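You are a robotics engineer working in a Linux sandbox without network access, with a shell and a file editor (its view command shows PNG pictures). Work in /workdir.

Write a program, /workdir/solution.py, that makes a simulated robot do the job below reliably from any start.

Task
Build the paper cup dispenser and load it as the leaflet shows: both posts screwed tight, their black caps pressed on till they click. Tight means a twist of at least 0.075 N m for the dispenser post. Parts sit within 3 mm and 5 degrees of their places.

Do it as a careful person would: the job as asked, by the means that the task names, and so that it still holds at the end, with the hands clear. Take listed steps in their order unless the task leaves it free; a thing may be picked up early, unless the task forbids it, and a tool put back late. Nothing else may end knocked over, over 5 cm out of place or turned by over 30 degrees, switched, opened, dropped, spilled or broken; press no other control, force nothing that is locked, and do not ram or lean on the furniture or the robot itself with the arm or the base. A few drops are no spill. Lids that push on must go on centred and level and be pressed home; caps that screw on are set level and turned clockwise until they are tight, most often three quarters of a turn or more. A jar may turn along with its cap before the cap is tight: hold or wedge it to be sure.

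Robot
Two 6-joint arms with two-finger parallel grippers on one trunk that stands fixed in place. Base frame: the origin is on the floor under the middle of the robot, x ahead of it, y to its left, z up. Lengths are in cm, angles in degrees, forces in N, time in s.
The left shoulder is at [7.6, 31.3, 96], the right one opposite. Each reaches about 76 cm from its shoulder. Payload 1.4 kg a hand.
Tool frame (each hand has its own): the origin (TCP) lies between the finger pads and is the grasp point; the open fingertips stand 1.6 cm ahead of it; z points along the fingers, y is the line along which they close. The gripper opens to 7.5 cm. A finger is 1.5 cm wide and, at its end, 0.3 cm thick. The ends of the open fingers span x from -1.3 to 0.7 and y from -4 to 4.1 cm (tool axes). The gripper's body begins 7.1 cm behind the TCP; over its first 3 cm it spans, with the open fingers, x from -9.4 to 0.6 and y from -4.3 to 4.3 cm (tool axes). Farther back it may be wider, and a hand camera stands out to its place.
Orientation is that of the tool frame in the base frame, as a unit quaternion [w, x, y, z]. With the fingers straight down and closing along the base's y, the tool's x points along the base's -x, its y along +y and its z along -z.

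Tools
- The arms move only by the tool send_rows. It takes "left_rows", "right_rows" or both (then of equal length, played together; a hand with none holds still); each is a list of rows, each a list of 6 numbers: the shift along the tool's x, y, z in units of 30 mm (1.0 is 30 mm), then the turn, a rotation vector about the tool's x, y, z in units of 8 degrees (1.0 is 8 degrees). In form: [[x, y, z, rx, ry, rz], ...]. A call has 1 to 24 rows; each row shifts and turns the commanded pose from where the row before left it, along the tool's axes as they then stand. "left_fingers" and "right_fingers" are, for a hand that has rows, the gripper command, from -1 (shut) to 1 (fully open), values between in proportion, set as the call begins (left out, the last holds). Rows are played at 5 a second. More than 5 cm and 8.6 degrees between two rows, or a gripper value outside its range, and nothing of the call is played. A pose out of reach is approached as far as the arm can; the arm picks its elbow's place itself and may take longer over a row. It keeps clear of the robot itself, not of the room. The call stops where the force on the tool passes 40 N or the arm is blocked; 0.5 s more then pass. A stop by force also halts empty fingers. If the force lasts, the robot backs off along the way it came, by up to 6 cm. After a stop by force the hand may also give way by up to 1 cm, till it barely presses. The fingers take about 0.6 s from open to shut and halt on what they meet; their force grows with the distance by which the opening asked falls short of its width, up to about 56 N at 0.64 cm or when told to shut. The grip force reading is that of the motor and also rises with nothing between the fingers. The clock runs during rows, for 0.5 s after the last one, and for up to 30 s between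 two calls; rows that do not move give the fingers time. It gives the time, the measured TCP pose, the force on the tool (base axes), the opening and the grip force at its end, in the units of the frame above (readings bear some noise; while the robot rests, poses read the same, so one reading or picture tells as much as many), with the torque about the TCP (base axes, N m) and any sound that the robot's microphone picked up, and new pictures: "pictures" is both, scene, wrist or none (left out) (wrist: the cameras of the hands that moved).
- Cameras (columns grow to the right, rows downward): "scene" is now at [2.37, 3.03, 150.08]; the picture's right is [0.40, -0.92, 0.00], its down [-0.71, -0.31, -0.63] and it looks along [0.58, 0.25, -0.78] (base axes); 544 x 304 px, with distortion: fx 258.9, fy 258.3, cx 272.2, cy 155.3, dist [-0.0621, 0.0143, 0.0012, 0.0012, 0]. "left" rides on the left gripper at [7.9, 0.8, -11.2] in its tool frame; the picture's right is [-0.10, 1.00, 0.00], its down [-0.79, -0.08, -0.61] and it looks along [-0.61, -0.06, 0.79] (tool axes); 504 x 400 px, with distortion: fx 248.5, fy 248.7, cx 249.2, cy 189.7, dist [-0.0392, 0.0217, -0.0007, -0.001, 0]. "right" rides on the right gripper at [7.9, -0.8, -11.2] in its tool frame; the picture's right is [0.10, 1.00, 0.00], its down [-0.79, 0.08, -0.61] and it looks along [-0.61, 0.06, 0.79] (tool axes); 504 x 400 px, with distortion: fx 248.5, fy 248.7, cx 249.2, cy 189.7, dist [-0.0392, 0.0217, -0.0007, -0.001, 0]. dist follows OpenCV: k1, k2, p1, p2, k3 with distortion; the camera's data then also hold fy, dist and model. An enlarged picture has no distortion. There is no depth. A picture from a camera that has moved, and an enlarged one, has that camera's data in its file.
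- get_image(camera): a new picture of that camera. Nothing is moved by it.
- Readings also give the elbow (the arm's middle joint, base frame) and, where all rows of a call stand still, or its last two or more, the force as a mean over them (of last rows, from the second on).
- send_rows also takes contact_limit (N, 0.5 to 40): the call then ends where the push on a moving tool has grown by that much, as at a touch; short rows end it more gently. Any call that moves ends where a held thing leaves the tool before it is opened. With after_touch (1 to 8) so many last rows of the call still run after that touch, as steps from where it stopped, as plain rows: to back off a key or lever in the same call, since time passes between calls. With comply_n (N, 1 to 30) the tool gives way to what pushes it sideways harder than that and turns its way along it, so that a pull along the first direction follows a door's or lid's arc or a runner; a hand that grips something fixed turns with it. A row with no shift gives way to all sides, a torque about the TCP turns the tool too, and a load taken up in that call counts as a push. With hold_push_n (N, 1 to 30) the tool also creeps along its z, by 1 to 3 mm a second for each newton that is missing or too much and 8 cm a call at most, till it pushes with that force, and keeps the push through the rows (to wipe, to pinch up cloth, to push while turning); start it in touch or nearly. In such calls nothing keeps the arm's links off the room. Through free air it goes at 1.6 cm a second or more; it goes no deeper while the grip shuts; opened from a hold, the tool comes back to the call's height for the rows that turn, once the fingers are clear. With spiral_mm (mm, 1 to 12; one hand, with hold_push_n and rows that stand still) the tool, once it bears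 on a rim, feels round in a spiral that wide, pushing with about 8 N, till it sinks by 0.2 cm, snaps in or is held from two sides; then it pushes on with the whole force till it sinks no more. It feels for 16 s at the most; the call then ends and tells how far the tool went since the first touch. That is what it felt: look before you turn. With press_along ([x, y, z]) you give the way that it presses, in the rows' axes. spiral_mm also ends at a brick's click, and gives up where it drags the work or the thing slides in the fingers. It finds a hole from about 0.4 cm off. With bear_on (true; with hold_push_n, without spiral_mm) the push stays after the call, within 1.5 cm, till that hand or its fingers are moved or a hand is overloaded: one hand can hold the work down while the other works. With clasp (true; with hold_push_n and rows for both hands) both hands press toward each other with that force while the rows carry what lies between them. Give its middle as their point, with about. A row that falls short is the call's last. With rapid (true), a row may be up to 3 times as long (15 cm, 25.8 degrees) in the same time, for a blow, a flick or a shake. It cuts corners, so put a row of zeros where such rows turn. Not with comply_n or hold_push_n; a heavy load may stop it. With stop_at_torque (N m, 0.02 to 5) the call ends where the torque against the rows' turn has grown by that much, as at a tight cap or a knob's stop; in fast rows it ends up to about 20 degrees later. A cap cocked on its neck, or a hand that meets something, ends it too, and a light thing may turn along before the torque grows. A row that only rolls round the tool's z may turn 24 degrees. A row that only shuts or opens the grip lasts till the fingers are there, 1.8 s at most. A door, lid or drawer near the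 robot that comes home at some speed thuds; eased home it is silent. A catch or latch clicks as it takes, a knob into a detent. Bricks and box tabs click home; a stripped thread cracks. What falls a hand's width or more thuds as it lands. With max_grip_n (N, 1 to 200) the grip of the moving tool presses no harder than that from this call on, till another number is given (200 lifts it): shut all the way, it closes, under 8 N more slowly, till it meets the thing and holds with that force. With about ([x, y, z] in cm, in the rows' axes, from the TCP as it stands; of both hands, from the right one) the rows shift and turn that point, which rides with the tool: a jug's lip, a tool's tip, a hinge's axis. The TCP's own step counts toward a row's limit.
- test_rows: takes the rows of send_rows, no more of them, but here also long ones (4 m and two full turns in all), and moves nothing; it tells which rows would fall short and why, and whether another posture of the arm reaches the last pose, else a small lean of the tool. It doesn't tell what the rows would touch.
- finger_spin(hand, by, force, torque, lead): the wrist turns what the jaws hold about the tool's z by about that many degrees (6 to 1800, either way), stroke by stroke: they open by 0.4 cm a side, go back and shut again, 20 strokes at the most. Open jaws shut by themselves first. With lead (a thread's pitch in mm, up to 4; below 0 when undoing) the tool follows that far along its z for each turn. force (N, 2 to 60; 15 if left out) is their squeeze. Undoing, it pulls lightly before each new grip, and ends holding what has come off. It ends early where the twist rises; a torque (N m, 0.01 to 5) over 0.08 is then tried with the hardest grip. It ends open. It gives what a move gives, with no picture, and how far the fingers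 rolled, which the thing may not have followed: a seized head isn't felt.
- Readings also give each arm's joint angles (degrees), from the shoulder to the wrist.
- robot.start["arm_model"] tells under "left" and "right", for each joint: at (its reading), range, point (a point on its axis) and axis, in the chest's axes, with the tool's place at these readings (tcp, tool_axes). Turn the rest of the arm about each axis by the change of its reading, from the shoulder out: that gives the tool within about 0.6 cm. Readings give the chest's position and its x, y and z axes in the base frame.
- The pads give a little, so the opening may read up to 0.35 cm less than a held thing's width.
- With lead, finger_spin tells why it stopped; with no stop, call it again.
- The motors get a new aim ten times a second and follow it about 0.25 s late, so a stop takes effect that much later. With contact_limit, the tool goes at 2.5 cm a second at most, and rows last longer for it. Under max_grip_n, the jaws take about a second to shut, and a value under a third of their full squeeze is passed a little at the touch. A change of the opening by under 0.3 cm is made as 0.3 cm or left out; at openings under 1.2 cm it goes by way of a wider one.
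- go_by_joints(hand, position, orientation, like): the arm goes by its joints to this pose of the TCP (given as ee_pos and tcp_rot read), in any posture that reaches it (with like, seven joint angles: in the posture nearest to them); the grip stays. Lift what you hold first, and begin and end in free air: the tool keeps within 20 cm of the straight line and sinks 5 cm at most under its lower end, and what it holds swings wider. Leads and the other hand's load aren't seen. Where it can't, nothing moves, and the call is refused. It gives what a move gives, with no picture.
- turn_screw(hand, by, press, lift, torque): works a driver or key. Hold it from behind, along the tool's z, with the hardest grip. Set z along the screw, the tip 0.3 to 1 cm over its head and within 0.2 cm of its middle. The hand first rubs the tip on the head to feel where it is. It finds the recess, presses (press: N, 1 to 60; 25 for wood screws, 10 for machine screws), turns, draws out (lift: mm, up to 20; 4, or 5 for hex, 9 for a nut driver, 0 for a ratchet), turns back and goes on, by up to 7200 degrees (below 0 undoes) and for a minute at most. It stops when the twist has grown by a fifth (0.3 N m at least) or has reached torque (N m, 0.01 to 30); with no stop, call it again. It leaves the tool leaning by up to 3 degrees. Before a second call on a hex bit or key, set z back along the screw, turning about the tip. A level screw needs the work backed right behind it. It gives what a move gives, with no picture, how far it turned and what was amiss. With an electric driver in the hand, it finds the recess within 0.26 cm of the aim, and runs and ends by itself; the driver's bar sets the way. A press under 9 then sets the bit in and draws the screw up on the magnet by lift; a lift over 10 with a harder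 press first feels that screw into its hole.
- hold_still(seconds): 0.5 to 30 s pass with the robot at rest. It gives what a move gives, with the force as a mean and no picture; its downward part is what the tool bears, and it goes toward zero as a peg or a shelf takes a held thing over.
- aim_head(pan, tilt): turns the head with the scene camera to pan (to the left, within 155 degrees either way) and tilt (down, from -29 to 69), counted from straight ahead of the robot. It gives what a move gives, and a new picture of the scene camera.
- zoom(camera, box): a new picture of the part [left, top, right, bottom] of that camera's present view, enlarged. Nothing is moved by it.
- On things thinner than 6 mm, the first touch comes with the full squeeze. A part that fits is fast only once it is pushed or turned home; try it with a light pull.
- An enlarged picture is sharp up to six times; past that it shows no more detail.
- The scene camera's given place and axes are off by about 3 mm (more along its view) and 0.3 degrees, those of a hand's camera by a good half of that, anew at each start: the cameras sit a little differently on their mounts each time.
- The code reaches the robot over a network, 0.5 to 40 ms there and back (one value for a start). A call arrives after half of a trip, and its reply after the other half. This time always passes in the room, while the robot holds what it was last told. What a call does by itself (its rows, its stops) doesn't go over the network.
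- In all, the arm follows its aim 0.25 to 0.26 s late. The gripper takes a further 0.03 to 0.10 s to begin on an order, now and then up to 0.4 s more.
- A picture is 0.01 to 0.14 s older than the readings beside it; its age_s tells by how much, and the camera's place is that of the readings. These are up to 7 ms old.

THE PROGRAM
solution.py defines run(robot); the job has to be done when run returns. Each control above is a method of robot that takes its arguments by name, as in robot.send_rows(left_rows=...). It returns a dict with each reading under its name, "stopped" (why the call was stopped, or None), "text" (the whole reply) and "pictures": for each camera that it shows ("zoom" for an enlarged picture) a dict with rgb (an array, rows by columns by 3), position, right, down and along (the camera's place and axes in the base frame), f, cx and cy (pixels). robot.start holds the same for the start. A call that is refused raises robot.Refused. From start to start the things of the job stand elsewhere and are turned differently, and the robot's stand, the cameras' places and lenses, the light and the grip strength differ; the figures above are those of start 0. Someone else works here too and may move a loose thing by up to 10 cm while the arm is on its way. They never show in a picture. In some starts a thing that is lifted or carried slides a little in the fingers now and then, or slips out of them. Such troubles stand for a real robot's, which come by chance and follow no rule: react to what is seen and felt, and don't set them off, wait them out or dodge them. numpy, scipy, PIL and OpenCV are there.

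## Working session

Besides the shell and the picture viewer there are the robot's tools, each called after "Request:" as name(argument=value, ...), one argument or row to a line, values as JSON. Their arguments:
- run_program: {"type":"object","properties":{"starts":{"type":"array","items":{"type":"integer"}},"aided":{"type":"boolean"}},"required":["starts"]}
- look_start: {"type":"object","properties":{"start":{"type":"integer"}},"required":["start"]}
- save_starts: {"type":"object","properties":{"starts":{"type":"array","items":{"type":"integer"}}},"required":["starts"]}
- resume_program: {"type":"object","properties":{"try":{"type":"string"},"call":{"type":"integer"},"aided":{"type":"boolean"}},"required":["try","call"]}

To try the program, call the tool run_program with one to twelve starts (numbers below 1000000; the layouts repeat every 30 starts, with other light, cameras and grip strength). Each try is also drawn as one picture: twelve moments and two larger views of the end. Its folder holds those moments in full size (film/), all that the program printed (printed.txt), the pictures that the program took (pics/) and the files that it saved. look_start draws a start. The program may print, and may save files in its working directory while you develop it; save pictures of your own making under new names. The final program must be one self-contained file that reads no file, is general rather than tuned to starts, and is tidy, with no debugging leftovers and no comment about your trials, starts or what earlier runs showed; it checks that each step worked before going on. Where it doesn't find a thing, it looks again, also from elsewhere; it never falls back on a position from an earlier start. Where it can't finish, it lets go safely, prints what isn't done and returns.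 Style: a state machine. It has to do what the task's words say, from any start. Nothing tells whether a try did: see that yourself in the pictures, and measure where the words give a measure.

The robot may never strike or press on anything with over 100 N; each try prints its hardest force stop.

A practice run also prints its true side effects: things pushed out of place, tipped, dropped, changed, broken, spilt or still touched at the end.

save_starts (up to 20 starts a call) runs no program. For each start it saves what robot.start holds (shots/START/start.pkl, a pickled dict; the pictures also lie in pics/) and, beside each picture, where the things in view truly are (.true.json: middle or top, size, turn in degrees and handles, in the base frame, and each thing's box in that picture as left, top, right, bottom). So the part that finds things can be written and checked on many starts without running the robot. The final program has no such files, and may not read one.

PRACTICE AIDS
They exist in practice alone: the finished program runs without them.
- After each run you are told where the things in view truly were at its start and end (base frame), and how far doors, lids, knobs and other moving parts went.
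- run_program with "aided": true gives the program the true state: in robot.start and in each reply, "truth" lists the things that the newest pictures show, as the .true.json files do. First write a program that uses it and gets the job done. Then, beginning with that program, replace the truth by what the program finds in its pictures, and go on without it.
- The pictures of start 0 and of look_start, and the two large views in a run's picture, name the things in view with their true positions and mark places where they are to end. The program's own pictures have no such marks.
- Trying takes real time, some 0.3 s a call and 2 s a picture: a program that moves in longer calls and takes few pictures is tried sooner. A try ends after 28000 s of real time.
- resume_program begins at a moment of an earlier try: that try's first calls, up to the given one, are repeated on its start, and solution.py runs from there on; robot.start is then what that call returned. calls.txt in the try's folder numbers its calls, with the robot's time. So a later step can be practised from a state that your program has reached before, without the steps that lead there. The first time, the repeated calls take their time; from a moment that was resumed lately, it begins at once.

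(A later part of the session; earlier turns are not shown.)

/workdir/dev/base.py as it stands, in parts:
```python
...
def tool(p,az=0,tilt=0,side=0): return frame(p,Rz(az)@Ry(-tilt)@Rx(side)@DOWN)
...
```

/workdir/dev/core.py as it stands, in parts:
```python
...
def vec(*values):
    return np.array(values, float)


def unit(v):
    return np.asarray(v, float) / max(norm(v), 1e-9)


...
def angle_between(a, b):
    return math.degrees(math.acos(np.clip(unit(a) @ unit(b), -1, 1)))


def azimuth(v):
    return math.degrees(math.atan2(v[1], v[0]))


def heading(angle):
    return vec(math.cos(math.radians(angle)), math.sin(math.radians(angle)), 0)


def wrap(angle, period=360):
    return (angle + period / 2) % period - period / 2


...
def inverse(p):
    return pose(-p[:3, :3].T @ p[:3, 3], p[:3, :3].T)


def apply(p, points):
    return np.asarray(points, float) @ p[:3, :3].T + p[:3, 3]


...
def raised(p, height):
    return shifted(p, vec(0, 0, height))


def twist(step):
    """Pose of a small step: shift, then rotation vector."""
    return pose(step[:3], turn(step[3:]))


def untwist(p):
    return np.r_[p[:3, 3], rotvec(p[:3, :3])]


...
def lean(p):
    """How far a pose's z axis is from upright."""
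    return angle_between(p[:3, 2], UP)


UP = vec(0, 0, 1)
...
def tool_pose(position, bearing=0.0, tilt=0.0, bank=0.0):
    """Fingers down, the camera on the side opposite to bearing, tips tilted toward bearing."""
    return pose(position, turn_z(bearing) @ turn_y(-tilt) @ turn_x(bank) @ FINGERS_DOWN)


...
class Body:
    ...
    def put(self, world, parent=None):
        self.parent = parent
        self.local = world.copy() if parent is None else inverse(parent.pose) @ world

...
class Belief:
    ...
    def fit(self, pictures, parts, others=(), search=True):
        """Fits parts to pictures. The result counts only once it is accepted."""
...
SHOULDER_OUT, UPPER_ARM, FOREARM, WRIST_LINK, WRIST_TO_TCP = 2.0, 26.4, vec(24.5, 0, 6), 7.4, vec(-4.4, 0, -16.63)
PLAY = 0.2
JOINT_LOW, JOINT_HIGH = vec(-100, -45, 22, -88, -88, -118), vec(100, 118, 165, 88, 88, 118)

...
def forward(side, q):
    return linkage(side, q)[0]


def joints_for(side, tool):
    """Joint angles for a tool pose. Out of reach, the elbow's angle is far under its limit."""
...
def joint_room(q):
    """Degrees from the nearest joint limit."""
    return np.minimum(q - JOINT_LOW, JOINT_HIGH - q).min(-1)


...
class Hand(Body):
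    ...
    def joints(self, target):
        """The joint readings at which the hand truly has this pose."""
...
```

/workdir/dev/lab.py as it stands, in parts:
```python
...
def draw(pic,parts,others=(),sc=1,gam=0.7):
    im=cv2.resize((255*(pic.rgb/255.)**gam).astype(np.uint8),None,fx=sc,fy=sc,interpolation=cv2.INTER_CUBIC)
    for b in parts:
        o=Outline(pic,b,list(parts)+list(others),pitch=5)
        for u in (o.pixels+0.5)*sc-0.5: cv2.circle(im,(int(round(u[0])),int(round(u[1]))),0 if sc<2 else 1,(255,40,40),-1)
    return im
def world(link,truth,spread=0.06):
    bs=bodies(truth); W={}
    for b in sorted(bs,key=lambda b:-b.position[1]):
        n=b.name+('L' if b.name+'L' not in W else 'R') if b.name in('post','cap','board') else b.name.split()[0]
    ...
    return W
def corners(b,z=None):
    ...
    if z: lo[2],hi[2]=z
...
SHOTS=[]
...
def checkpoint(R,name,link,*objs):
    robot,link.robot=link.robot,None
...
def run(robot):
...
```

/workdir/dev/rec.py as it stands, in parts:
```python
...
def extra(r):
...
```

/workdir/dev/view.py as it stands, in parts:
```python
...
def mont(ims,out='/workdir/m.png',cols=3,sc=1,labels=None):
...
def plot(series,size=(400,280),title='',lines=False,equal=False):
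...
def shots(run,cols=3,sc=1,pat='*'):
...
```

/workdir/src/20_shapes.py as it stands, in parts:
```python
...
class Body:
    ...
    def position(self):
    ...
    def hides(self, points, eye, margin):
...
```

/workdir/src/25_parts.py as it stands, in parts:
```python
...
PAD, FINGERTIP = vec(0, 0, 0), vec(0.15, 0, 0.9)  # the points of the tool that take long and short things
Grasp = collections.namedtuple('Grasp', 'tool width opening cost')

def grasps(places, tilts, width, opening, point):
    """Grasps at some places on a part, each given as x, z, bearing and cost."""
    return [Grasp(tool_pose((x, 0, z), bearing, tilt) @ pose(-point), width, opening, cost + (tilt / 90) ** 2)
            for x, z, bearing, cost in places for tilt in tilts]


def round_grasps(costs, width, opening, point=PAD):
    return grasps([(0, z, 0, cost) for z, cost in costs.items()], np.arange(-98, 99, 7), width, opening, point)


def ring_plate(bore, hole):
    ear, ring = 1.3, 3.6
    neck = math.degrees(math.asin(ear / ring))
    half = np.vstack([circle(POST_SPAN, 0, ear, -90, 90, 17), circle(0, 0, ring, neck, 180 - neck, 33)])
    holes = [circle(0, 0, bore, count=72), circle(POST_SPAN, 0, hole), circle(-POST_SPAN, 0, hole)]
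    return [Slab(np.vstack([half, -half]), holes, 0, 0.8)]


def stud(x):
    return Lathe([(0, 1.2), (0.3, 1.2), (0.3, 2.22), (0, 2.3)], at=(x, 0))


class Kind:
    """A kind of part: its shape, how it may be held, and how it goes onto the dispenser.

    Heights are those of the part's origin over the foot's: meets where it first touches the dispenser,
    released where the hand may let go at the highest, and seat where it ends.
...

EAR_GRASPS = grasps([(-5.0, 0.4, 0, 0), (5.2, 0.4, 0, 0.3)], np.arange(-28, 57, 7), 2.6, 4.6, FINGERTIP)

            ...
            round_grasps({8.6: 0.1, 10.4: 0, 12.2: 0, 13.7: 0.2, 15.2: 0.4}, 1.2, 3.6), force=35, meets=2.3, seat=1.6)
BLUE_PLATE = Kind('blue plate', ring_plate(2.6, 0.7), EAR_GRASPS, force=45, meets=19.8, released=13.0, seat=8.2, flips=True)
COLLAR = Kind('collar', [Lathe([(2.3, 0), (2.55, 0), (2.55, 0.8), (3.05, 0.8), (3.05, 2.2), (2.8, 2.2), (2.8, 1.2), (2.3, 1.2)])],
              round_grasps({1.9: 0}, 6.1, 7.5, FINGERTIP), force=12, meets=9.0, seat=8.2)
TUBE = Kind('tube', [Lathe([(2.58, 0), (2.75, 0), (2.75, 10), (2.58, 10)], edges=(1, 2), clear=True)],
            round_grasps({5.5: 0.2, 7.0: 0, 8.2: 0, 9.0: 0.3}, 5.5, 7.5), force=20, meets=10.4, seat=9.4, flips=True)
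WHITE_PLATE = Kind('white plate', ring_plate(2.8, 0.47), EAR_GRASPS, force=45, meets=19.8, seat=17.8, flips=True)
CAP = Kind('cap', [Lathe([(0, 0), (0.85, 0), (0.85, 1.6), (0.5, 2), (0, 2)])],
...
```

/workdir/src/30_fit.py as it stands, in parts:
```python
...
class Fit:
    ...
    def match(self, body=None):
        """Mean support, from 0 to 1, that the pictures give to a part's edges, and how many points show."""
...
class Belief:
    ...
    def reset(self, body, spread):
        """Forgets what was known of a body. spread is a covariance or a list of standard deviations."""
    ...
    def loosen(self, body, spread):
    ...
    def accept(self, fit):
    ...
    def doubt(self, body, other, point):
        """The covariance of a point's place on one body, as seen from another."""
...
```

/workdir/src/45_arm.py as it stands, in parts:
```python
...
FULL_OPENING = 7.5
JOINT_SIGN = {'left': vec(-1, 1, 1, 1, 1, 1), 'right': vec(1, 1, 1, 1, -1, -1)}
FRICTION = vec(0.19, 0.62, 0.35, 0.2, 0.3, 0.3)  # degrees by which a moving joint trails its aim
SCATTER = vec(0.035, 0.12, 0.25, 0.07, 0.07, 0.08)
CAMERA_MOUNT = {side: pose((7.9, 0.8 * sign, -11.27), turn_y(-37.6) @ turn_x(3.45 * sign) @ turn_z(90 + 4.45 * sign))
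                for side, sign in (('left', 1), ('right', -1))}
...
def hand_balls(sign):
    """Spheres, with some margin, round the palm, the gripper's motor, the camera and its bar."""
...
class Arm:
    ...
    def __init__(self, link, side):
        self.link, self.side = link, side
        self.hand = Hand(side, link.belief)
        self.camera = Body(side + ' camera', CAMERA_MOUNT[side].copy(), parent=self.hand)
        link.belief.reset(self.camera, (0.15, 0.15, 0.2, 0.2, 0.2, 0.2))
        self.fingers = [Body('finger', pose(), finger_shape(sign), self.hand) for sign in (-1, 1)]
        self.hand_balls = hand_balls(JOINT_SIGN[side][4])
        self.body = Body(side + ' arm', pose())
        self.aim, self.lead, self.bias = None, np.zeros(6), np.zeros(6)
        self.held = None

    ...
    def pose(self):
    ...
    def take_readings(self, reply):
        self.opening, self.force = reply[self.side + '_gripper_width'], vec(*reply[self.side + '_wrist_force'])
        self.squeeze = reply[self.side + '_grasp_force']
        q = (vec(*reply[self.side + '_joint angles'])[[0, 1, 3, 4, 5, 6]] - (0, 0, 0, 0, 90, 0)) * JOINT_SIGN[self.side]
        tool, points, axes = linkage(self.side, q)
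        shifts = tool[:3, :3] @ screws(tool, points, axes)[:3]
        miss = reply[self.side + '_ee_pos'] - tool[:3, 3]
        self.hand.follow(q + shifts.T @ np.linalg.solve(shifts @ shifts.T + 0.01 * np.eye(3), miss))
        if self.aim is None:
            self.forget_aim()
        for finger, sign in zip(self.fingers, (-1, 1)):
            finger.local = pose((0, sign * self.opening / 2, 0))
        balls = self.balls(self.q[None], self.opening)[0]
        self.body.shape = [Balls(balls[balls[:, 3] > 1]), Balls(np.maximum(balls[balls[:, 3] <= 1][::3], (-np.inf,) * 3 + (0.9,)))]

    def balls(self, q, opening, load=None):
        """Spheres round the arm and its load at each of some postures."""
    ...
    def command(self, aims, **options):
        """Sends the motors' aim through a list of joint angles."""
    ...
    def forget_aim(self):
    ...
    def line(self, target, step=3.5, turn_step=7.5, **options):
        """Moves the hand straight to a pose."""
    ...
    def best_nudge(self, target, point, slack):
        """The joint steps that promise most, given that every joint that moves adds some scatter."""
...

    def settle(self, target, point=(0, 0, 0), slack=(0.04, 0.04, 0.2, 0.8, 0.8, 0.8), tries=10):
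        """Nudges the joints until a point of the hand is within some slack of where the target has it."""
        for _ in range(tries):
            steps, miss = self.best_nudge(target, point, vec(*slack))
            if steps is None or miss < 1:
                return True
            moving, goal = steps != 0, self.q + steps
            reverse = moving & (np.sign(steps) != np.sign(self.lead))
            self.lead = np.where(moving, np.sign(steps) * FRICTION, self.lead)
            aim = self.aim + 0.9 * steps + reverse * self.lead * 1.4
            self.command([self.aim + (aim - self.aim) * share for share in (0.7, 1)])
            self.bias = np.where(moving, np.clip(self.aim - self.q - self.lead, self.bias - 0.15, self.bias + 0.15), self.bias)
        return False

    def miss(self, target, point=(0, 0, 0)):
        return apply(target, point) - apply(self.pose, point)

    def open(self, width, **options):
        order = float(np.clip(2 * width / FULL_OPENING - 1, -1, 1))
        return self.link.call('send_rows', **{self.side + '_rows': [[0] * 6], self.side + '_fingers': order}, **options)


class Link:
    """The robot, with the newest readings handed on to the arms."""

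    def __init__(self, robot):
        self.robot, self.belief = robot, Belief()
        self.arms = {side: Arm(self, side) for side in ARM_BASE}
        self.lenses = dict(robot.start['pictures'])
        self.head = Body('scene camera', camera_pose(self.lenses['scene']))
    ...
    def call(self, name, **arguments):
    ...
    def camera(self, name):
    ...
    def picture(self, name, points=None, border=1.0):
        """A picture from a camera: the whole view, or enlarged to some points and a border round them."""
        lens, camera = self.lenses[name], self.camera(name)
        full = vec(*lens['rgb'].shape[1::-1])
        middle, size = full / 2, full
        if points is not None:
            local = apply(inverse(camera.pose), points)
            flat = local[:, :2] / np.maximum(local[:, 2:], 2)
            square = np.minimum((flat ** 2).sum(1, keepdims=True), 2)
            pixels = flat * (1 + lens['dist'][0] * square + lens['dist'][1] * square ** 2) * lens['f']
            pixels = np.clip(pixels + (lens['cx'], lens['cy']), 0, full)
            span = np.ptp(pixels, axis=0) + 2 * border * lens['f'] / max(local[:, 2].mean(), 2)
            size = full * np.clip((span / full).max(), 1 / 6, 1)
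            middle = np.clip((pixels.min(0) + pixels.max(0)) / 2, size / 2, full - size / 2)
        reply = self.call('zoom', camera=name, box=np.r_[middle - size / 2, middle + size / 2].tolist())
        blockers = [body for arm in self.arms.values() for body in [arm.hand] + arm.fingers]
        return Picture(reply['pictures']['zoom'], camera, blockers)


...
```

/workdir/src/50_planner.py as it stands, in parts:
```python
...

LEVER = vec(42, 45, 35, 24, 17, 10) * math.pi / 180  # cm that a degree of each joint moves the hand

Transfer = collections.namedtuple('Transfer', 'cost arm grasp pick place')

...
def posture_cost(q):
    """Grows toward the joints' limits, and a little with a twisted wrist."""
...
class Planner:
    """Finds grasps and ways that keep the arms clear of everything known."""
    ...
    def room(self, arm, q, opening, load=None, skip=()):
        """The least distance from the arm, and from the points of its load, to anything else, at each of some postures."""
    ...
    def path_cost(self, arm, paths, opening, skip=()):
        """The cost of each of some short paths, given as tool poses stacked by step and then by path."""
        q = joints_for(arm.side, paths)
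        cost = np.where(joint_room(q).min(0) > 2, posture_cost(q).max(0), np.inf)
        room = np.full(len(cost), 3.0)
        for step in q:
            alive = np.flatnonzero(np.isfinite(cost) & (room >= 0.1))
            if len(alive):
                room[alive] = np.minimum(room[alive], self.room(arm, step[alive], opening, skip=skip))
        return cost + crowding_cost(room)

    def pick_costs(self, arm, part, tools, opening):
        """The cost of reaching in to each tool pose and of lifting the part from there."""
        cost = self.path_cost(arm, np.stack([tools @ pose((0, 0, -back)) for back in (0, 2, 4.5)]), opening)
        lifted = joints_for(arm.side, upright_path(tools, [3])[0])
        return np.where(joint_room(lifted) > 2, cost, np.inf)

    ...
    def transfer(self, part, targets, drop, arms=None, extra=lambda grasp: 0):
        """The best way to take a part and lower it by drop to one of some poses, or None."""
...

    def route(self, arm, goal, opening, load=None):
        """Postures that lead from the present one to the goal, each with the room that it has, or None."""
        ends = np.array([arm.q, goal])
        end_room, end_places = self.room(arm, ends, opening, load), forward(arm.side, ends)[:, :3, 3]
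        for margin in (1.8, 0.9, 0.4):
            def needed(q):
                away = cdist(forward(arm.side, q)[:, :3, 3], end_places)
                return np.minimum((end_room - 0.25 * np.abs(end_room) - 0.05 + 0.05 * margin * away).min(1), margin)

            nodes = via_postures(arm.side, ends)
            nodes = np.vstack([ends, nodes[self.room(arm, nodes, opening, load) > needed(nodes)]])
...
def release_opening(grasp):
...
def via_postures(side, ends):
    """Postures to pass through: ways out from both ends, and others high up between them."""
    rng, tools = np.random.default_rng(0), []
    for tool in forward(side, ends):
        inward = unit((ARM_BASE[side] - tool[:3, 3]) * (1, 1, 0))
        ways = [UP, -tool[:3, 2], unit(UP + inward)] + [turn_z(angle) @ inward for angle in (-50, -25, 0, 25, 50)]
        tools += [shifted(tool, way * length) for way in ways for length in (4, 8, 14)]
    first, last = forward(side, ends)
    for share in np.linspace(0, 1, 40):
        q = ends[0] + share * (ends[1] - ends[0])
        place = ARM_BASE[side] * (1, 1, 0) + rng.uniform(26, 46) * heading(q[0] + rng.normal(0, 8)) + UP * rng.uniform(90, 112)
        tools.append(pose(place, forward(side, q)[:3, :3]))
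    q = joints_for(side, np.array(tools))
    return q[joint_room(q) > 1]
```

View /workdir/m.png

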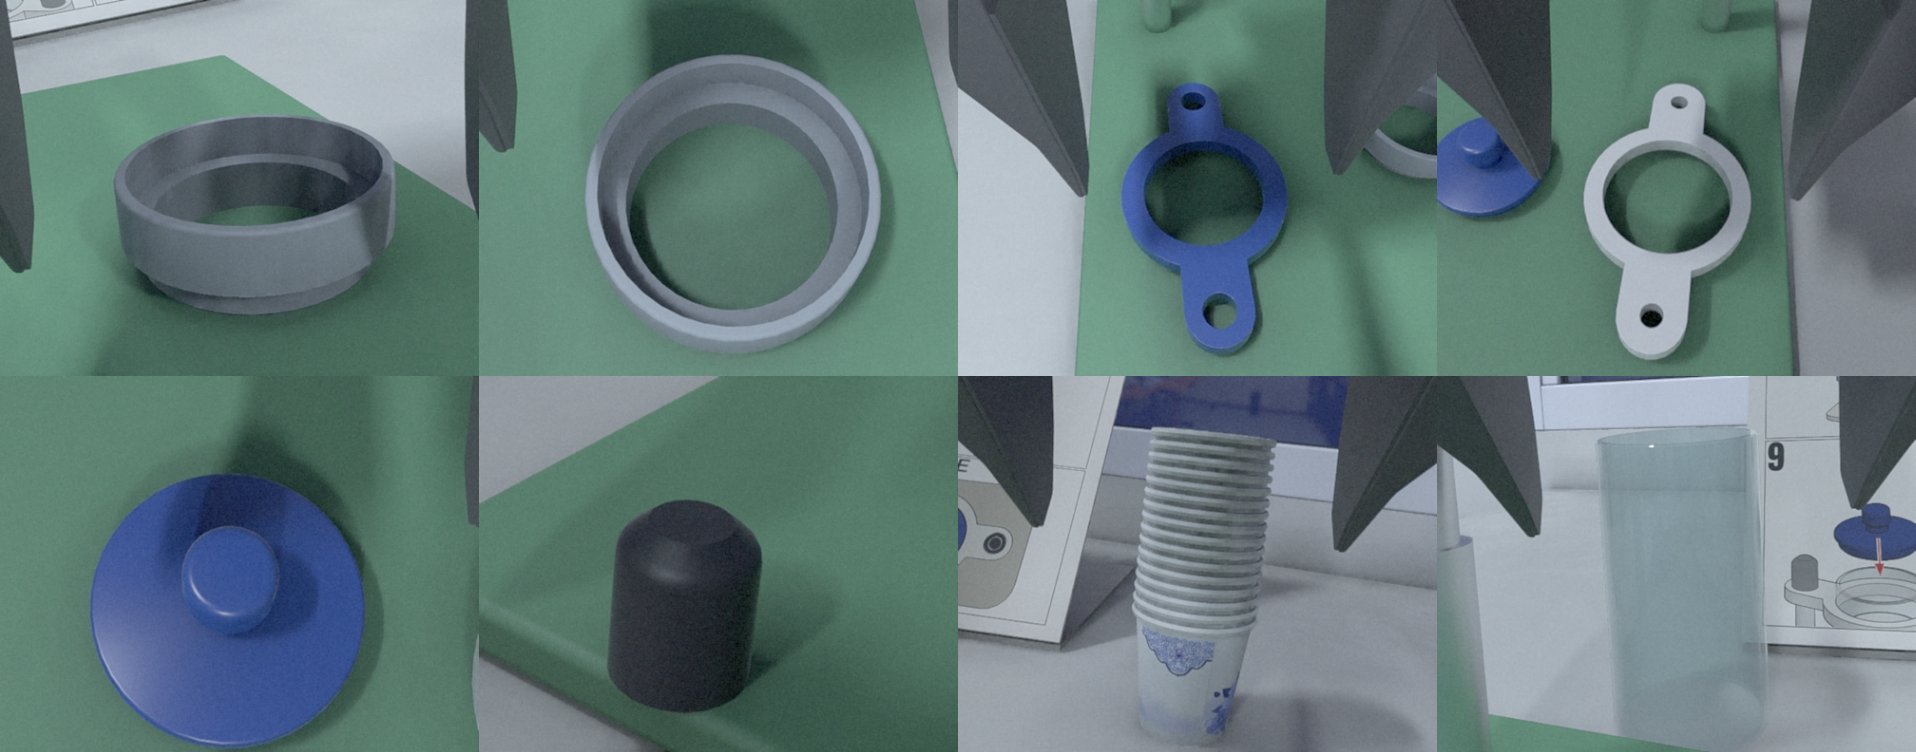

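```bash
cd /workdir; python3 - <<'E'
s=open('src/25_parts.py').read()
a=s.index("def grasps("); b=s.index("def ring_plate")
s=s[:a]+'''def grasps(places, tilts, width, opening, point):
    """Grasps at some places on a part, each given as a position, a bearing and a cost."""
    return [Grasp(tool_pose(place, bearing, tilt) @ pose(-point), width, opening, cost + (tilt / 90) ** 2)
            for place, bearing, cost in places for tilt in tilts]


def round_grasps(costs, width, opening, point=PAD):
    return grasps([((0, 0, z), 0, cost) for z, cost in costs.items()], np.arange(-98, 99, 7), width, opening, point)


def wall_grasps(radius, z, angles, width, cost):
    """Pinches of a ring's wall, with one finger inside it."""
    places = [(radius * heading(angle) + z * UP, angle + side, cost) for angle in angles for side in (-90, 90)]
    return grasps(places, np.arange(-14, 57, 7), width, width + 1.8, FINGERTIP)


def plate_grasps(bore):
    """Grasps by an ear or by the ring: deep ones for a plate on its supports, shallow ones for one that lies flat."""
    out = []
    for z, cost in ((0.4, 0), (1.08, 1)):
        out += grasps([((-5, 0, z), 0, cost), ((5.2, 0, z), 0, cost + 0.3)], np.arange(-28, 57, 7), 2.6, 4.6, FINGERTIP)
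        out += wall_grasps((bore + 3.6) / 2, z, (50, 70, 90, 110, 130), 3.6 - bore, cost + 0.8)
    return out


'''+s[b:]
a=s.index("EAR_GRASPS = "); b=s.index("BOARD = "); s=s[:a]+s[b:]
s=s.replace("ring_plate(2.6, 0.7), EAR_GRASPS","ring_plate(2.6, 0.7), plate_grasps(2.6)").replace("ring_plate(2.8, 0.47), EAR_GRASPS","ring_plate(2.8, 0.47), plate_grasps(2.8)")
s=s.replace("round_grasps({1.9: 0}, 6.1, 7.5, FINGERTIP), force=12","round_grasps({1.9: 0}, 6.1, 7.5, FINGERTIP) + wall_grasps(2.9, 2.28, [90], 0.3, 0.5), force=20")
open('src/25_parts.py','w').write(s)

s=open('src/50_planner.py').read()
s=s.replace("ends = np.array([arm.q, goal])","ends = joints_for(arm.side, np.array([arm.pose, goal]))").replace("joint_room(q).min(0) > 2","joint_room(q).min(0) > 4").replace("joint_room(lifted) > 2","joint_room(lifted) > 4").replace("q[joint_room(q) > 1]","q[joint_room(q) > 4]")
open('src/50_planner.py','w').write(s)

s=open('src/45_arm.py').read()
s=s.replace("self.balls(self.q[None], self.opening)[0]","self.balls(joints_for(self.side, self.pose[None]), self.opening)[0]")
s=s.replace("self.hand_balls = hand_balls(JOINT_SIGN[side][4])","self.hand_balls = hand_balls(JOINT_SIGN[side][4])")
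s=s.replace('''        blockers = [body for arm in self.arms.values() for body in [arm.hand] + arm.fingers]
''','''        blockers = [body for arm in self.arms.values() for body in [arm.hand] + arm.fingers]
        blockers += [arm.body for side, arm in self.arms.items() if side != name]
''')
a=s.index("    def settle("); b=s.index("    def miss(")
s=s[:a]+'''    def nudge(self, steps):
        moving = steps != 0
        reverse = moving & (np.sign(steps) != np.sign(self.lead))
        self.lead = np.where(moving, np.sign(steps) * FRICTION, self.lead)
        change = 0.9 * steps + reverse * self.lead * 1.4
        self.command([self.aim + change * share for share in (0.7, 1)])

    def settle(self, target, point=(0, 0, 0), slack=CLOSE, tries=8):
        """Nudges the joints until a point of the hand is within some slack of where the target has it."""
        for _ in range(tries):
            steps, miss = self.best_nudge(target, point, slack)
            if steps is None or miss < 1:
                return True
            self.nudge(steps)
            self.bias = np.where(steps != 0, np.clip(self.aim - self.q - self.lead, self.bias - 0.2, self.bias + 0.2), self.bias)
        return False

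    def lower(self, target, point, slack=CLOSE, step=0.3, stall=3):
        """Sinks in small steps, keeping a point over its target, until it is there or held up. Gives the height left."""
        heights = []
        while len(heights) < 40:
            heights.append(-self.miss(target, point)[2])
            if heights[-1] < 0.05 or (len(heights) > stall and heights[-1 - stall] - heights[-1] < 0.12):
                break
            steps, _ = self.best_nudge(raised(target, heights[-1] - step), point, slack * (1.5, 1.5, 0.4, 1, 1, 1))
            if steps is not None:
                self.nudge(steps)
        return heights[-1]

    def follow(self, q, room):
        """Moves along a route, the more slowly the less room there is."""
        q = np.vstack([joints_for(self.side, self.pose), q])
        strides = norm(np.diff(q, axis=0) * LEVER, axis=1)
        left = np.cumsum(strides[::-1])[::-1]
        pace = np.minimum(np.clip(1 + 1.6 * ndimage.minimum_filter1d(room, 3), 1, 4.5), 1.2 + 0.6 * left)
        time = np.r_[0, np.cumsum(np.maximum(strides / pace, np.abs(np.diff(q, axis=0)).max(1) / 7.5))]
        moments = np.linspace(0, time[-1], math.ceil(time[-1] + 1e-6) + 1)[1:]
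        tools = forward(self.side, np.stack([np.interp(moments, time, joint) for joint in q.T], 1))
        return self.run([self.hand.joints(tool) for tool in tools])

'''+s[b:]
s=s.replace("PLAY = 0.2\n","")
s=s.replace("CAMERA_MOUNT = {","CLOSE = vec(0.04, 0.04, 0.25, 0.9, 0.9, 0.9)  # slack in place and in turn, along and about the base's axes\nLEVER = np.radians(vec(42, 45, 35, 24, 17, 10))  # how far a degree of each joint moves the hand\nCAMERA_MOUNT = {")
s=s.replace('''        return self.link.call('send_rows', **{self.side + '_rows': [[0] * 6], self.side + '_fingers': order}, **options)
''','''        return self.link.call('send_rows', **{self.side + '_rows': [[0] * 6], self.side + '_fingers': order}, **options)

    def grip(self, force):
        self.open(0, max_grip_n=force)

    @property
    def load(self):
        """Points on the part in hand, in the tool's axes."""
        return None if self.held is None else apply(self.held.local, self.held.kind.skin)
''')
open('src/45_arm.py','w').write(s)
s=open('src/50_planner.py').read()
s=s.replace("LEVER = vec(42, 45, 35, 24, 17, 10) * math.pi / 180  # cm that a degree of each joint moves the hand\n\n","")
s=s.replace('''    def route(self''','''    def lookout(self, arm, points, across=None):
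        """Tool poses, best first, from which the arm's camera sees some points, if it can across a direction."""
        middle, tools, sights = points.mean(0), [], []
        gaze = unit(vec(-0.3, 0, 1))
        for bearing, tilt, distance in itertools.product(range(-120, 121, 12), (25, 40, 55), (22, 27, 33, 40)):
            axes = tool_pose((0, 0, 0), bearing, tilt)[:3, :3]
            tools.append(pose(middle - axes @ (gaze * distance + CAMERA_MOUNT[arm.side][:3, 3]), axes))
            parallel = 0 if across is None else (unit(across * (1, 1, 0)) @ heading(bearing)) ** 2
            sights.append(2.5 * parallel + distance / 15 + (55 - tilt) / 50)
        q = joints_for(arm.side, np.array(tools))
        costs = np.where(joint_room(q) > 6, sights + 0.4 * posture_cost(q), np.inf)
        order = np.argsort(costs)[:min(np.isfinite(costs).sum(), 60)]
        order = order[self.room(arm, q[order], FULL_OPENING) > 2.5] if len(order) else order
        screens = [b for other in self.arms.values() if other is not arm for b in [other.body] + other.fingers]
        for k in order:
            eye = apply(tools[k], CAMERA_MOUNT[arm.side][:3, 3])
            costs[k] += 3 * np.any([body.hides(points, eye, 0) for body in screens], 0).mean()
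        return [tools[k] for k in sorted(order, key=costs.__getitem__)]

    def route(self''')
open('src/50_planner.py','w').write(s)
E
python3 dev/plantest.py | grep -o "^[0-9]* \|blue:[^ ]*\|coll:[^ ]*\|whit:[^ ]*" | tr '\n' ' '
cat > dev/skills.py <<'E'
class Worker:
    def __init__(self,link,W):
        self.link,self.W,self.arms,self.belief=link,W,link.arms,link.belief
        self.things=list(W.values()); self.foot=W['foot']; self.planner=Planner(link.arms,self.things)
    def other(self,arm): return self.arms['left' if arm.side=='right' else 'right']
    def look(self,views,keep=None,show=()):
        pics=[self.link.picture(n,p) for n,p in views]
        F=self.belief.fit(pics,self.things); m=[F.match(p) for p in show]; self.belief.accept(F)
        if keep:
            for p in pics: SHOTS.append(1); cv2.imwrite('shot%02d_%s.png'%(len(SHOTS),keep),draw(p,self.things)[...,::-1])
        return ' '.join('%s %.2f/%d'%(p.name,*x) for p,x in zip(show,m))
    def travel(self,arm,T):
        r=self.planner.route(arm,T,arm.opening,arm.load); assert r is not None,'no route'
        rep=arm.follow(*r); assert not rep['stopped'],rep['stopped']
    def park(self,arm): self.travel(arm,tool_pose((26,42*JOINT_SIGN[arm.side][4],98),25*JOINT_SIGN[arm.side][4],0))
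    def pick(self,part,plan):
        arm,g=plan.arm,plan.grasp; tool=lambda back=0:part.pose@plan.pick@g.tool@pose((0,0,-back))
        self.park(self.other(arm)); arm.open(g.opening); self.travel(arm,tool(4.5))
        print(' pre',self.look([(arm.side,None),(arm.side,part.corners())],show=[part]))
        arm.line(tool(1.8),step=1.5); self.look([(arm.side,part.corners())])
        arm.line(tool(),step=1); arm.settle(tool(),slack=vec(.08,.08,.12,1.2,1.2,1.2),tries=5); miss=arm.miss(tool())
        arm.grip(part.kind.force); print(' grip',g.width,arm.opening,arm.squeeze,miss)
        part.put(part.pose@plan.pick,arm.hand); arm.held=part; self.belief.reset(part,(0.12,0.12,0.12,2,2,0 if part.kind.round else 2))
        arm.line(raised(arm.pose,3),step=1); before=part.local.copy()
        print(' held',self.look([(arm.side,part.corners())],keep='held',show=[part]),untwist(inverse(before)@part.local),arm.opening)
    def hover(self,part,plan,helper=True):
        arm,k=plan.arm,part.kind; loc=inverse(self.foot.pose)@plan.place
        self.target=lambda z:self.foot.pose@pose((*loc[:2,3],z),loc[:3,:3])@inverse(part.local)
        self.travel(arm,self.target(k.meets+1.5))
        self.zone=zone=np.vstack([part.corners((-2.5,min(k.height,3)))]); h=self.other(arm)
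        self.views=[(arm.side,zone),('scene',zone)]
        self.belief.loosen(part,(0.15,0.15,0.15,2,2,0))
        self.look([(arm.side,None)]); self.look(self.views); p0=part.position.copy()
        if helper:
            T=self.planner.lookout(h,zone,part.position-arm.camera.position)
            if T:
                h.open(7.5); self.travel(h,T[0]); self.look([(h.side,None)]); self.views.append((h.side,zone)); 
        self.slack=CLOSE*(1,1,1,1,1,6 if k.round else 0.4)
        arm.line(self.target(k.meets+0.45),step=1)
        for i in range(3):
            ok=arm.settle(self.target(k.meets+0.35),part.local[:3,3],self.slack); m0=self.rel(part)
            s=self.look(self.views,keep=part.name.split()[0] if i==0 else None,show=[part]); m=self.rel(part)
            print(' hover',ok,s,m,'seen-pred',m-m0,np.sqrt(np.diag(self.belief.doubt(part,self.foot,part.position))))
            if norm((m[:2]-loc[:2,3]))<0.07: break
    def rel(self,part):
        T=inverse(self.foot.pose)@part.pose; return np.r_[T[:3,3],lean(T),0 if part.kind.round else wrap(azimuth(T[:3,0]),180)]
    def truth(self,key):
        R=self.link.robot; R.get_image(camera='scene'); f=[t for t in R.truth if 'foot' in t['name']]
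        return [(apply(inverse(self.foot.pose),t['centre']).round(1).tolist(),t['tilt']) for t in R.truth if key in t['name'] and norm(vec(*t['centre'][:2])-self.foot.position[:2])<9]
    def release(self,part,plan,z=None):
        arm=plan.arm; arm.open(release_opening(plan.grasp)); arm.held=None
        T=inverse(self.foot.pose)@plan.place; part.put(self.foot.pose@pose((*T[:2,3],z or part.kind.seat),T[:3,:3]),self.foot); self.belief.reset(part,(0.04,0.04,0.05,0.3,0.3,0))
        arm.forget_aim(); arm.line(arm.pose@pose((0,0,-4.5)),step=1.2)
    def plan(self,part,x=0):
        k=part.kind; t=self.planner.transfer(part,[self.foot.pose@pose((x*np.sign(self.foot.pose[1,0])*5.2,0,k.released))],k.meets-k.released+1.5)
        print(part.name,t.arm.side,'%.1f'%t.cost,t.grasp.width,'tilt %.0f'%angle_between(t.grasp.tool[:3,2],-UP)); return t
E
cat > solution.py <<'E'
exec(open('/workdir/dev/lab.py').read()); exec(open('/workdir/dev/skills.py').read())
def go(R):
    link=Link(R); W=world(link,R.truth); w=Worker(link,W)
    for a in link.arms.values(): w.park(a)
    w.look([('scene',None)])
    for a,s in ((link.arms['left'],1),(link.arms['right'],-1)):
        for T in (tool_pose([32,30*s,92],0,10),tool_pose([36,20*s,88],-60*s,20),tool_pose([42,30*s,90],10*s,30)):
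            w.travel(a,T); w.look([(a.side,None)])
        w.park(a)
    for n,x in(('postL',1),('postR',-1)):
        p=W[n]; t=w.plan(p,x); w.pick(p,t); w.hover(p,t,helper=x>0)
        left=t.arm.lower(w.target(p.kind.seat-0.5),p.local[:3,3],w.slack); print(' lowered',left,w.rel(p),w.truth('dispenser post'))
        w.release(p,t)
    checkpoint(R,'posts',link,W)
E
```

```text
0  blue:l1.7/-34 coll:l1.1/-49 whit:l4.1/56 1  blue:l1.9/-34 coll:r1.1/49 whit:r0.8/27 2  blue:l1.4/27 coll:l1.1/14 whit:l2.2/49 3  blue:l1.0/27 coll:l1.1/-42 whit:r1.9/34 4  blue:l1.8/-34 coll:r1.1/49 whit:r1.0/34 5  blue:l1.2/27 coll:l0.7/6 whit:r0.7/21 6  blue:l0.6/0 coll:l0.7/0 whit:r0.8/21 7  blue:l2.0/-34 coll:l1.2/-49 whit:r0.6/21 8  blue:l0.8/27 coll:l1.0/-42 whit:NONE 9  blue:l1.8/21 coll:l0.8/6 whit:r0.9/34 10  blue:l0.4/6 coll:l0.7/6 whit:NONE 11  blue:l0.8/14 coll:l0.7/6 whit:l1.9/42 12  blue:l1.9/-34 coll:l1.2/-49 whit:r0.9/34 13  blue:l0.8/21 coll:l1.0/-42 whit:r3.1/56 14  blue:l0.9/27 coll:l1.0/-42 whit:NONE 15  blue:l1.5/42 coll:l1.1/-49 whit:r1.3/42 16  blue:l1.0/27 coll:l1.1/-42 whit:r2.1/49 17  blue:l0.5/6 coll:l0.7/6 whit:r1.2/27 18  blue:l1.1/34 coll:l1.1/-42 whit:r0.9/21 19  blue:l1.4/42 coll:l1.1/-42 whit:NONE 20  blue:l2.0/-21 coll:l1.1/-6 whit:r0.8/34 21  blue:l0.7/14 coll:l0.7/6 whit:r1.4/34 22  blue:l1.9/-34 coll:r1.0/42 whit:r0.9/27 23  blue:l1.1/21 coll:l0.8/6 whit:r0.6/14 24  blue:l1.0/14 coll:l0.7/6 whit:r1.3/42 25  blue:l0.5/14 coll:l0.7/6 whit:r1.4/27 26  blue:l0.6/6 coll:l0.7/0 whit:l1.0/14 27  blue:l1.2/42 coll:l1.0/-42 whit:r1.9/42 28  blue:l1.8/-34 whit:r1.2/42 29  blue:l1.2/27 coll:l0.9/6 whit:l1.6/27 
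```

Request:
run_program(
  starts=[13],
  aided=true,
)

```text
start 13: the program ran to its end; ended at 100 s after 102 calls; force stops 0; side effects: none; picture: runs/015_start13/film.png
truly, at the start (base frame, cm): dispenser foot middle [49.5, 2.9, 74.1], turned -78.0 degrees; blue ring plate middle [44.3, 37.0, 75.0], turned 0.0 degrees; rubber collar middle [47.3, 26.0, 74.9], turned -90.0 degrees; clear dispenser tube middle [64.7, 34.3, 78.0], turned -90.0 degrees; white ring plate middle [44.3, -24.0, 75.0], turned 0.0 degrees; tasting cup stack middle [70.8, -15.1, 78.6], turned 122.0 degrees; dispenser lid middle [45.3, -15.5, 75.2], turned 104.0 degrees; dispenser post middle [57.8, 38.5, 83.1], turned -90.0 degrees; dispenser post middle [57.8, -25.5, 83.1], turned -90.0 degrees; post cap middle [42.4, 16.2, 74.0], turned -153.0 degrees; post cap middle [35.4, -12.0, 74.8], turned 56.0 degrees; first dispenser parts board middle [48.3, 31.5, 73.9], turned -90.0 degrees; second dispenser parts board middle [48.3, -18.5, 73.9], turned -90.0 degrees
truly, at the end (base frame, cm): dispenser foot middle [49.5, 2.9, 74.1], turned -78.0 degrees; blue ring plate middle [44.3, 37.0, 75.0], turned 0.0 degrees; rubber collar middle [47.3, 26.0, 74.9], turned -90.0 degrees; clear dispenser tube middle [64.7, 34.3, 78.0], turned -90.0 degrees; white ring plate middle [44.3, -24.0, 75.0], turned 0.0 degrees; tasting cup stack middle [70.8, -15.1, 78.6], turned 122.0 degrees; dispenser lid middle [45.3, -15.5, 75.2], turned 104.0 degrees; dispenser post middle [48.4, 8.0, 83.9], turned -129.0 degrees; dispenser post middle [61.5, -5.0, 73.8], turned -79.0 degrees; post cap middle [42.4, 16.2, 74.0], turned -153.0 degrees; post cap middle [35.4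, -12.0, 74.8], turned 56.0 degrees; second dispenser parts board middle [48.3, -18.5, 73.9], turned -90.0 degrees; first dispenser parts board middle [48.3, 31.5, 73.9], turned -90.0 degrees; dispenser leaflet middle [81.8, 14.1, 86.3], turned -83.0 degrees
post left 0.1 1.2 tilt 28
 pre post 0.50/259
 grip 1.2 1.11 30.5 [-0.06  0.01  0.02]
 held post 0.61/81 [-0.05 -0.   -0.04  1.15  1.99  0.  ] 1.11
 hover False post 0.66/333 [-5.22  0.09  2.81  0.38  0.  ] seen-pred [-0.07  0.02  0.01  0.28  0.  ] [0.02 0.02 0.02]
 hover True post 0.66/334 [-5.2   0.04  2.73  0.5   0.  ] seen-pred [0.01 0.04 0.02 0.17 0.  ] [0.02 0.02 0.02]
 lowered 0.5406032128003488 [-5.16  0.04  1.64  0.37  0.  ] [([-5.3, 0.0, 10.9], 0)]
post right 0.2 1.2 tilt 28
 pre post 0.47/261
 grip 1.2 1.1 33.5 [-0.02 -0.04  0.02]
 held post 0.58/84 [ 0.04 -0.01 -0.06  0.19  1.43 -0.  ] 1.09
 hover True post 0.66/256 [ 5.26 -0.05  2.66  0.43  0.  ] seen-pred [ 0.07 -0.03  0.    0.    0.  ] [0.04 0.02 0.06]
 hover True post 0.65/261 [5.22 0.01 2.52 0.13 0.  ] seen-pred [ 0.01  0.02  0.03 -0.05  0.  ] [0.05 0.02 0.06]
 lowered 1.348887562305677 [5.15 0.27 2.45 0.54 0.  ] [([-5.3, 0.0, 10.9], 0), ([5.2, 0.0, 11.8], 2)]
checkpoint posts call 102
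calls 102 real 147
```

```bash
cd /workdir; cat >> dev/lab.py <<'E'
def trace(run,side,first,last=10**6):
    L=load(run); Q=lambda r:(vec(*r[side+'_joint angles'])[[0,1,3,4,5,6]]-(0,0,0,0,90,0))*JOINT_SIGN[side]; C=forward(side,Q(L['start']))
    for i,e in enumerate(L['log']):
        rows=e['args'].get(side+'_rows',[])
        for r in rows: C=C@twist(np.array(r)*(3,3,3,8,8,8))
        if first<=i<=last:
            if rows: print(i,len(rows),joints_for(side,C),Q(e['reply']),e['reply'][side+'_ee_pos'],e['reply'][side+'_wrist_force'],*extra(e['reply']))
            elif e['name']!='zoom': print(i,e['name'])
E
python3 -c "
exec(open('/workdir/dev/lab.py').read())
trace(15,'right',76); shots(15,cols=4,sc=0.8)"
```

```text
76 7 [ 32.67  41.51  68.02  41.95  -7.84 -18.94] [ 32.6  42.3  69.2  41.8  -7.3 -18.4] [50.05, -2.7, 88.74] [1.4, 0.6, -3.1]
80 2 [ 32.68  44.12  67.54  39.99  -8.07 -19.6 ] [ 32.7  42.9  69.   40.1  -7.6 -19.3] [50.64, -2.21, 88.55] [-4.0, -2.5, -0.2]
81 2 [ 32.68  44.92  67.54  39.99  -8.07 -18.29] [ 32.7  44.2  68.5  40.1  -7.7 -18.7] [50.75, -2.26, 87.7] [-2.3, -1.1, -1.1]
82 2 [ 32.68  44.92  67.54  40.62  -8.07 -18.21] [ 32.7  44.2  68.5  40.4  -7.7 -18.4] [50.62, -2.37, 87.62] [-1.7, -0.7, 0.8]
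83 2 [ 32.68  44.92  67.54  40.62  -8.07 -18.83] [ 32.7  44.3  68.5  40.5  -7.7 -18.7] [50.58, -2.39, 87.55] [-2.4, -2.0, -0.3]
84 2 [ 32.68  44.92  67.54  40.62  -8.45 -20.01] [ 32.7  44.3  68.6  40.4  -8.1 -19.6] [50.65, -2.37, 87.58] [0.9, 0.5, 0.4]
85 2 [ 32.68  44.92  67.54  40.62  -7.78 -19.1 ] [ 32.7  44.5  68.3  40.7  -8.  -19.4] [50.57, -2.37, 87.48] [-4.5, -3.3, -1.5]
86 2 [ 32.68  43.8   67.54  40.62  -7.78 -19.1 ] [ 32.6  44.5  67.8  41.1  -7.8 -19.2] [50.66, -2.39, 87.74] [-6.1, -4.1, -2.6]
89 2 [ 32.68  43.8   67.54  40.62  -8.42 -20.37] [ 32.7  44.4  67.8  40.7  -8.  -20. ] [50.79, -2.22, 87.83] [1.0, 0.2, -0.5]
90 2 [ 32.68  43.8   67.54  40.95  -8.42 -19.75] [ 32.6  44.4  68.6  40.4  -8.  -19.8] [50.63, -2.44, 87.43] [-0.5, -1.1, -1.1]
91 2 [ 32.68  43.58  67.54  40.95  -8.42 -20.34] [ 32.7  44.4  68.5  40.8  -8.  -20.1] [50.48, -2.43, 87.45] [-1.3, 0.0, -2.8]
92 2 [ 32.68  43.58  67.54  40.26  -8.42 -19.73] [ 32.7  44.4  68.5  40.5  -8.1 -20. ] [50.58, -2.36, 87.52] [1.8, 1.0, -1.7]
93 2 [ 32.68  43.35  67.54  40.26  -8.42 -19.73] [ 32.7  44.3  68.4  40.6  -8.1 -20. ] [50.65, -2.36, 87.58] [0.3, 0.3, -2.2]
96 2 [ 32.68  44.55  67.54  40.08  -8.42 -20.27] [ 32.8  44.4  68.4  40.3  -8.2 -20.2] [50.69, -2.2, 87.54] [-4.5, -4.2, -1.7]
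97 2 [ 32.68  44.87  67.54  40.08  -8.42 -19.49] [ 32.7  44.4  68.4  40.3  -8.3 -19.8] [50.77, -2.41, 87.56] [-4.0, -1.4, -0.9]
98 2 [ 32.68  45.21  67.54  40.08  -8.42 -20.46] [ 32.8  44.5  68.4  40.   -8.4 -20.1] [50.79, -2.24, 87.48] [-6.9, -5.0, -0.4]
99 get_image
100 1 [ 32.68  45.21  67.54  40.08  -8.42 -20.46] [ 32.7  44.5  68.4  40.   -8.4 -20.1] [50.84, -2.27, 87.53] [-3.2, -2.2, 0.1]
101 4 [ 33.83  37.95  70.03  44.88  -9.14 -21.66] [ 33.6  38.8  69.9  44.5  -8.7 -21.2] [48.89, -2.61, 91.04] [8.1, 4.9, 0.2]
```

View /workdir/m.png

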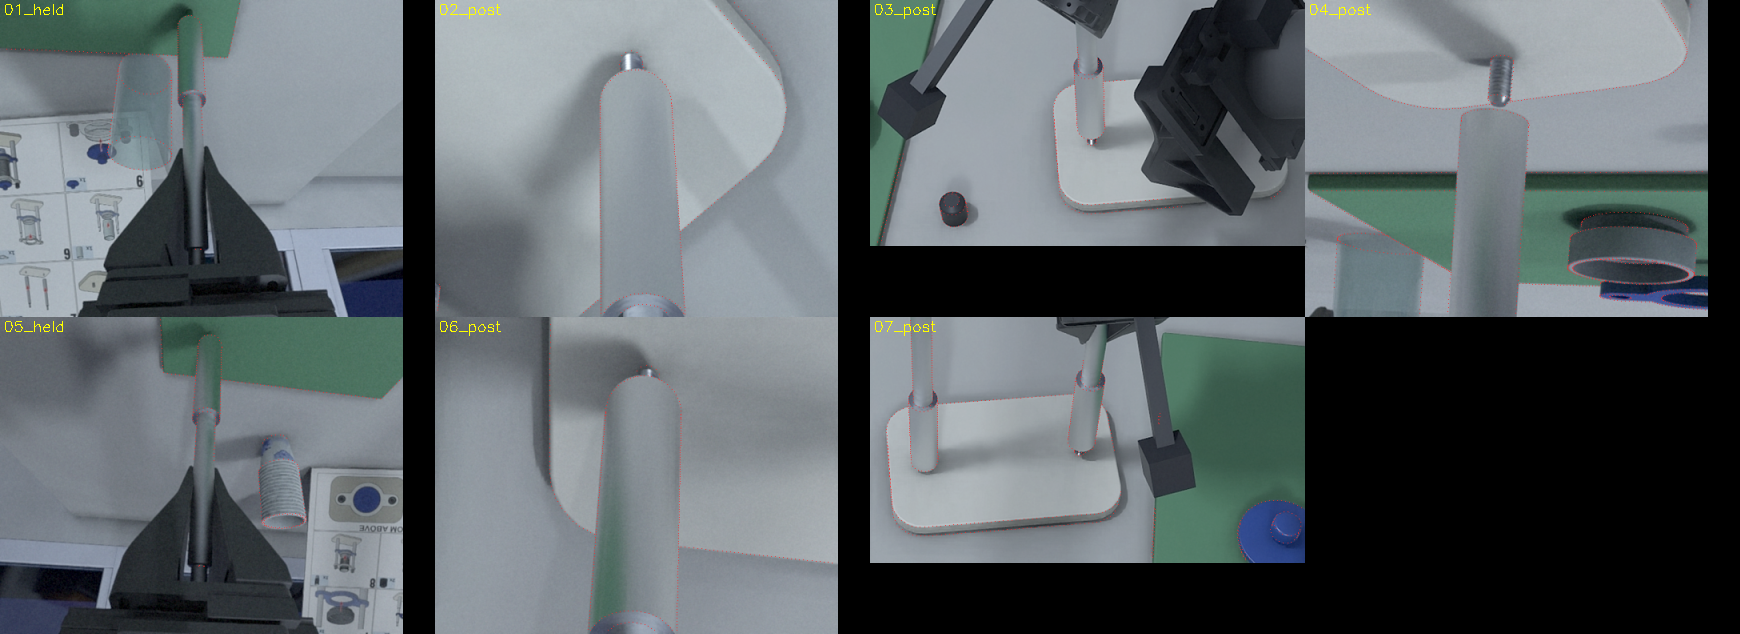

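```bash
cd /workdir; cat > t.py <<'E'
exec(open('/workdir/dev/lab.py').read())
rows=[]
for run in (10,11,15):
  L=load(run)
  for side in('left','right'):
    Q=lambda r:(vec(*r[side+'_joint angles'])[[0,1,3,4,5,6]]-(0,0,0,0,90,0))*JOINT_SIGN[side]; C=forward(side,Q(L['start'])); q=Q(L['start']); a=q; way=np.zeros(6)
    for e in L['log']:
        rs=e['args'].get(side+'_rows',[])
        if not rs: continue
        for r in rs: C=C@twist(np.array(r)*(3,3,3,8,8,8))
        a1=joints_for(side,C); q1=Q(e['reply']); d=a1-a; d[abs(d)<0.02]=0
        if len(rs)==2 and abs(d).max()<1.6: rows.append((d,q1-q,way.copy(),a1-q))
        way=np.where(d!=0,np.sign(d),way); a,q=a1,q1
D,Y,Wy,X=map(np.array,zip(*rows)); print(len(D)); ims=[]; rng=np.random.default_rng(0)
for j in range(6):
    s=np.sign(D[:,j]); same=s==Wy[:,j]; rev=s==-Wy[:,j]; y=Y[:,j]+rng.uniform(-.03,.03,len(D))
    print(j,'still',Y[s==0,j].std().round(2),'same',same.sum(),'rev',rev.sum())
    ims.append(plot([((D[:,j]*s)[m],(y*s)[m]) for m in(same,rev) if m.any()]+[([0,1],[0,1])],title='j%d'%j))
mont(ims)
E
python3 t.py
```

```text
185
0 still 0.08 same 10 rev 8
1 still 0.09 same 57 rev 16
2 still 0.23 same 0 rev 0
3 still 0.26 same 61 rev 61
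4 still 0.11 same 22 rev 38
5 still 0.1 same 42 rev 75
```

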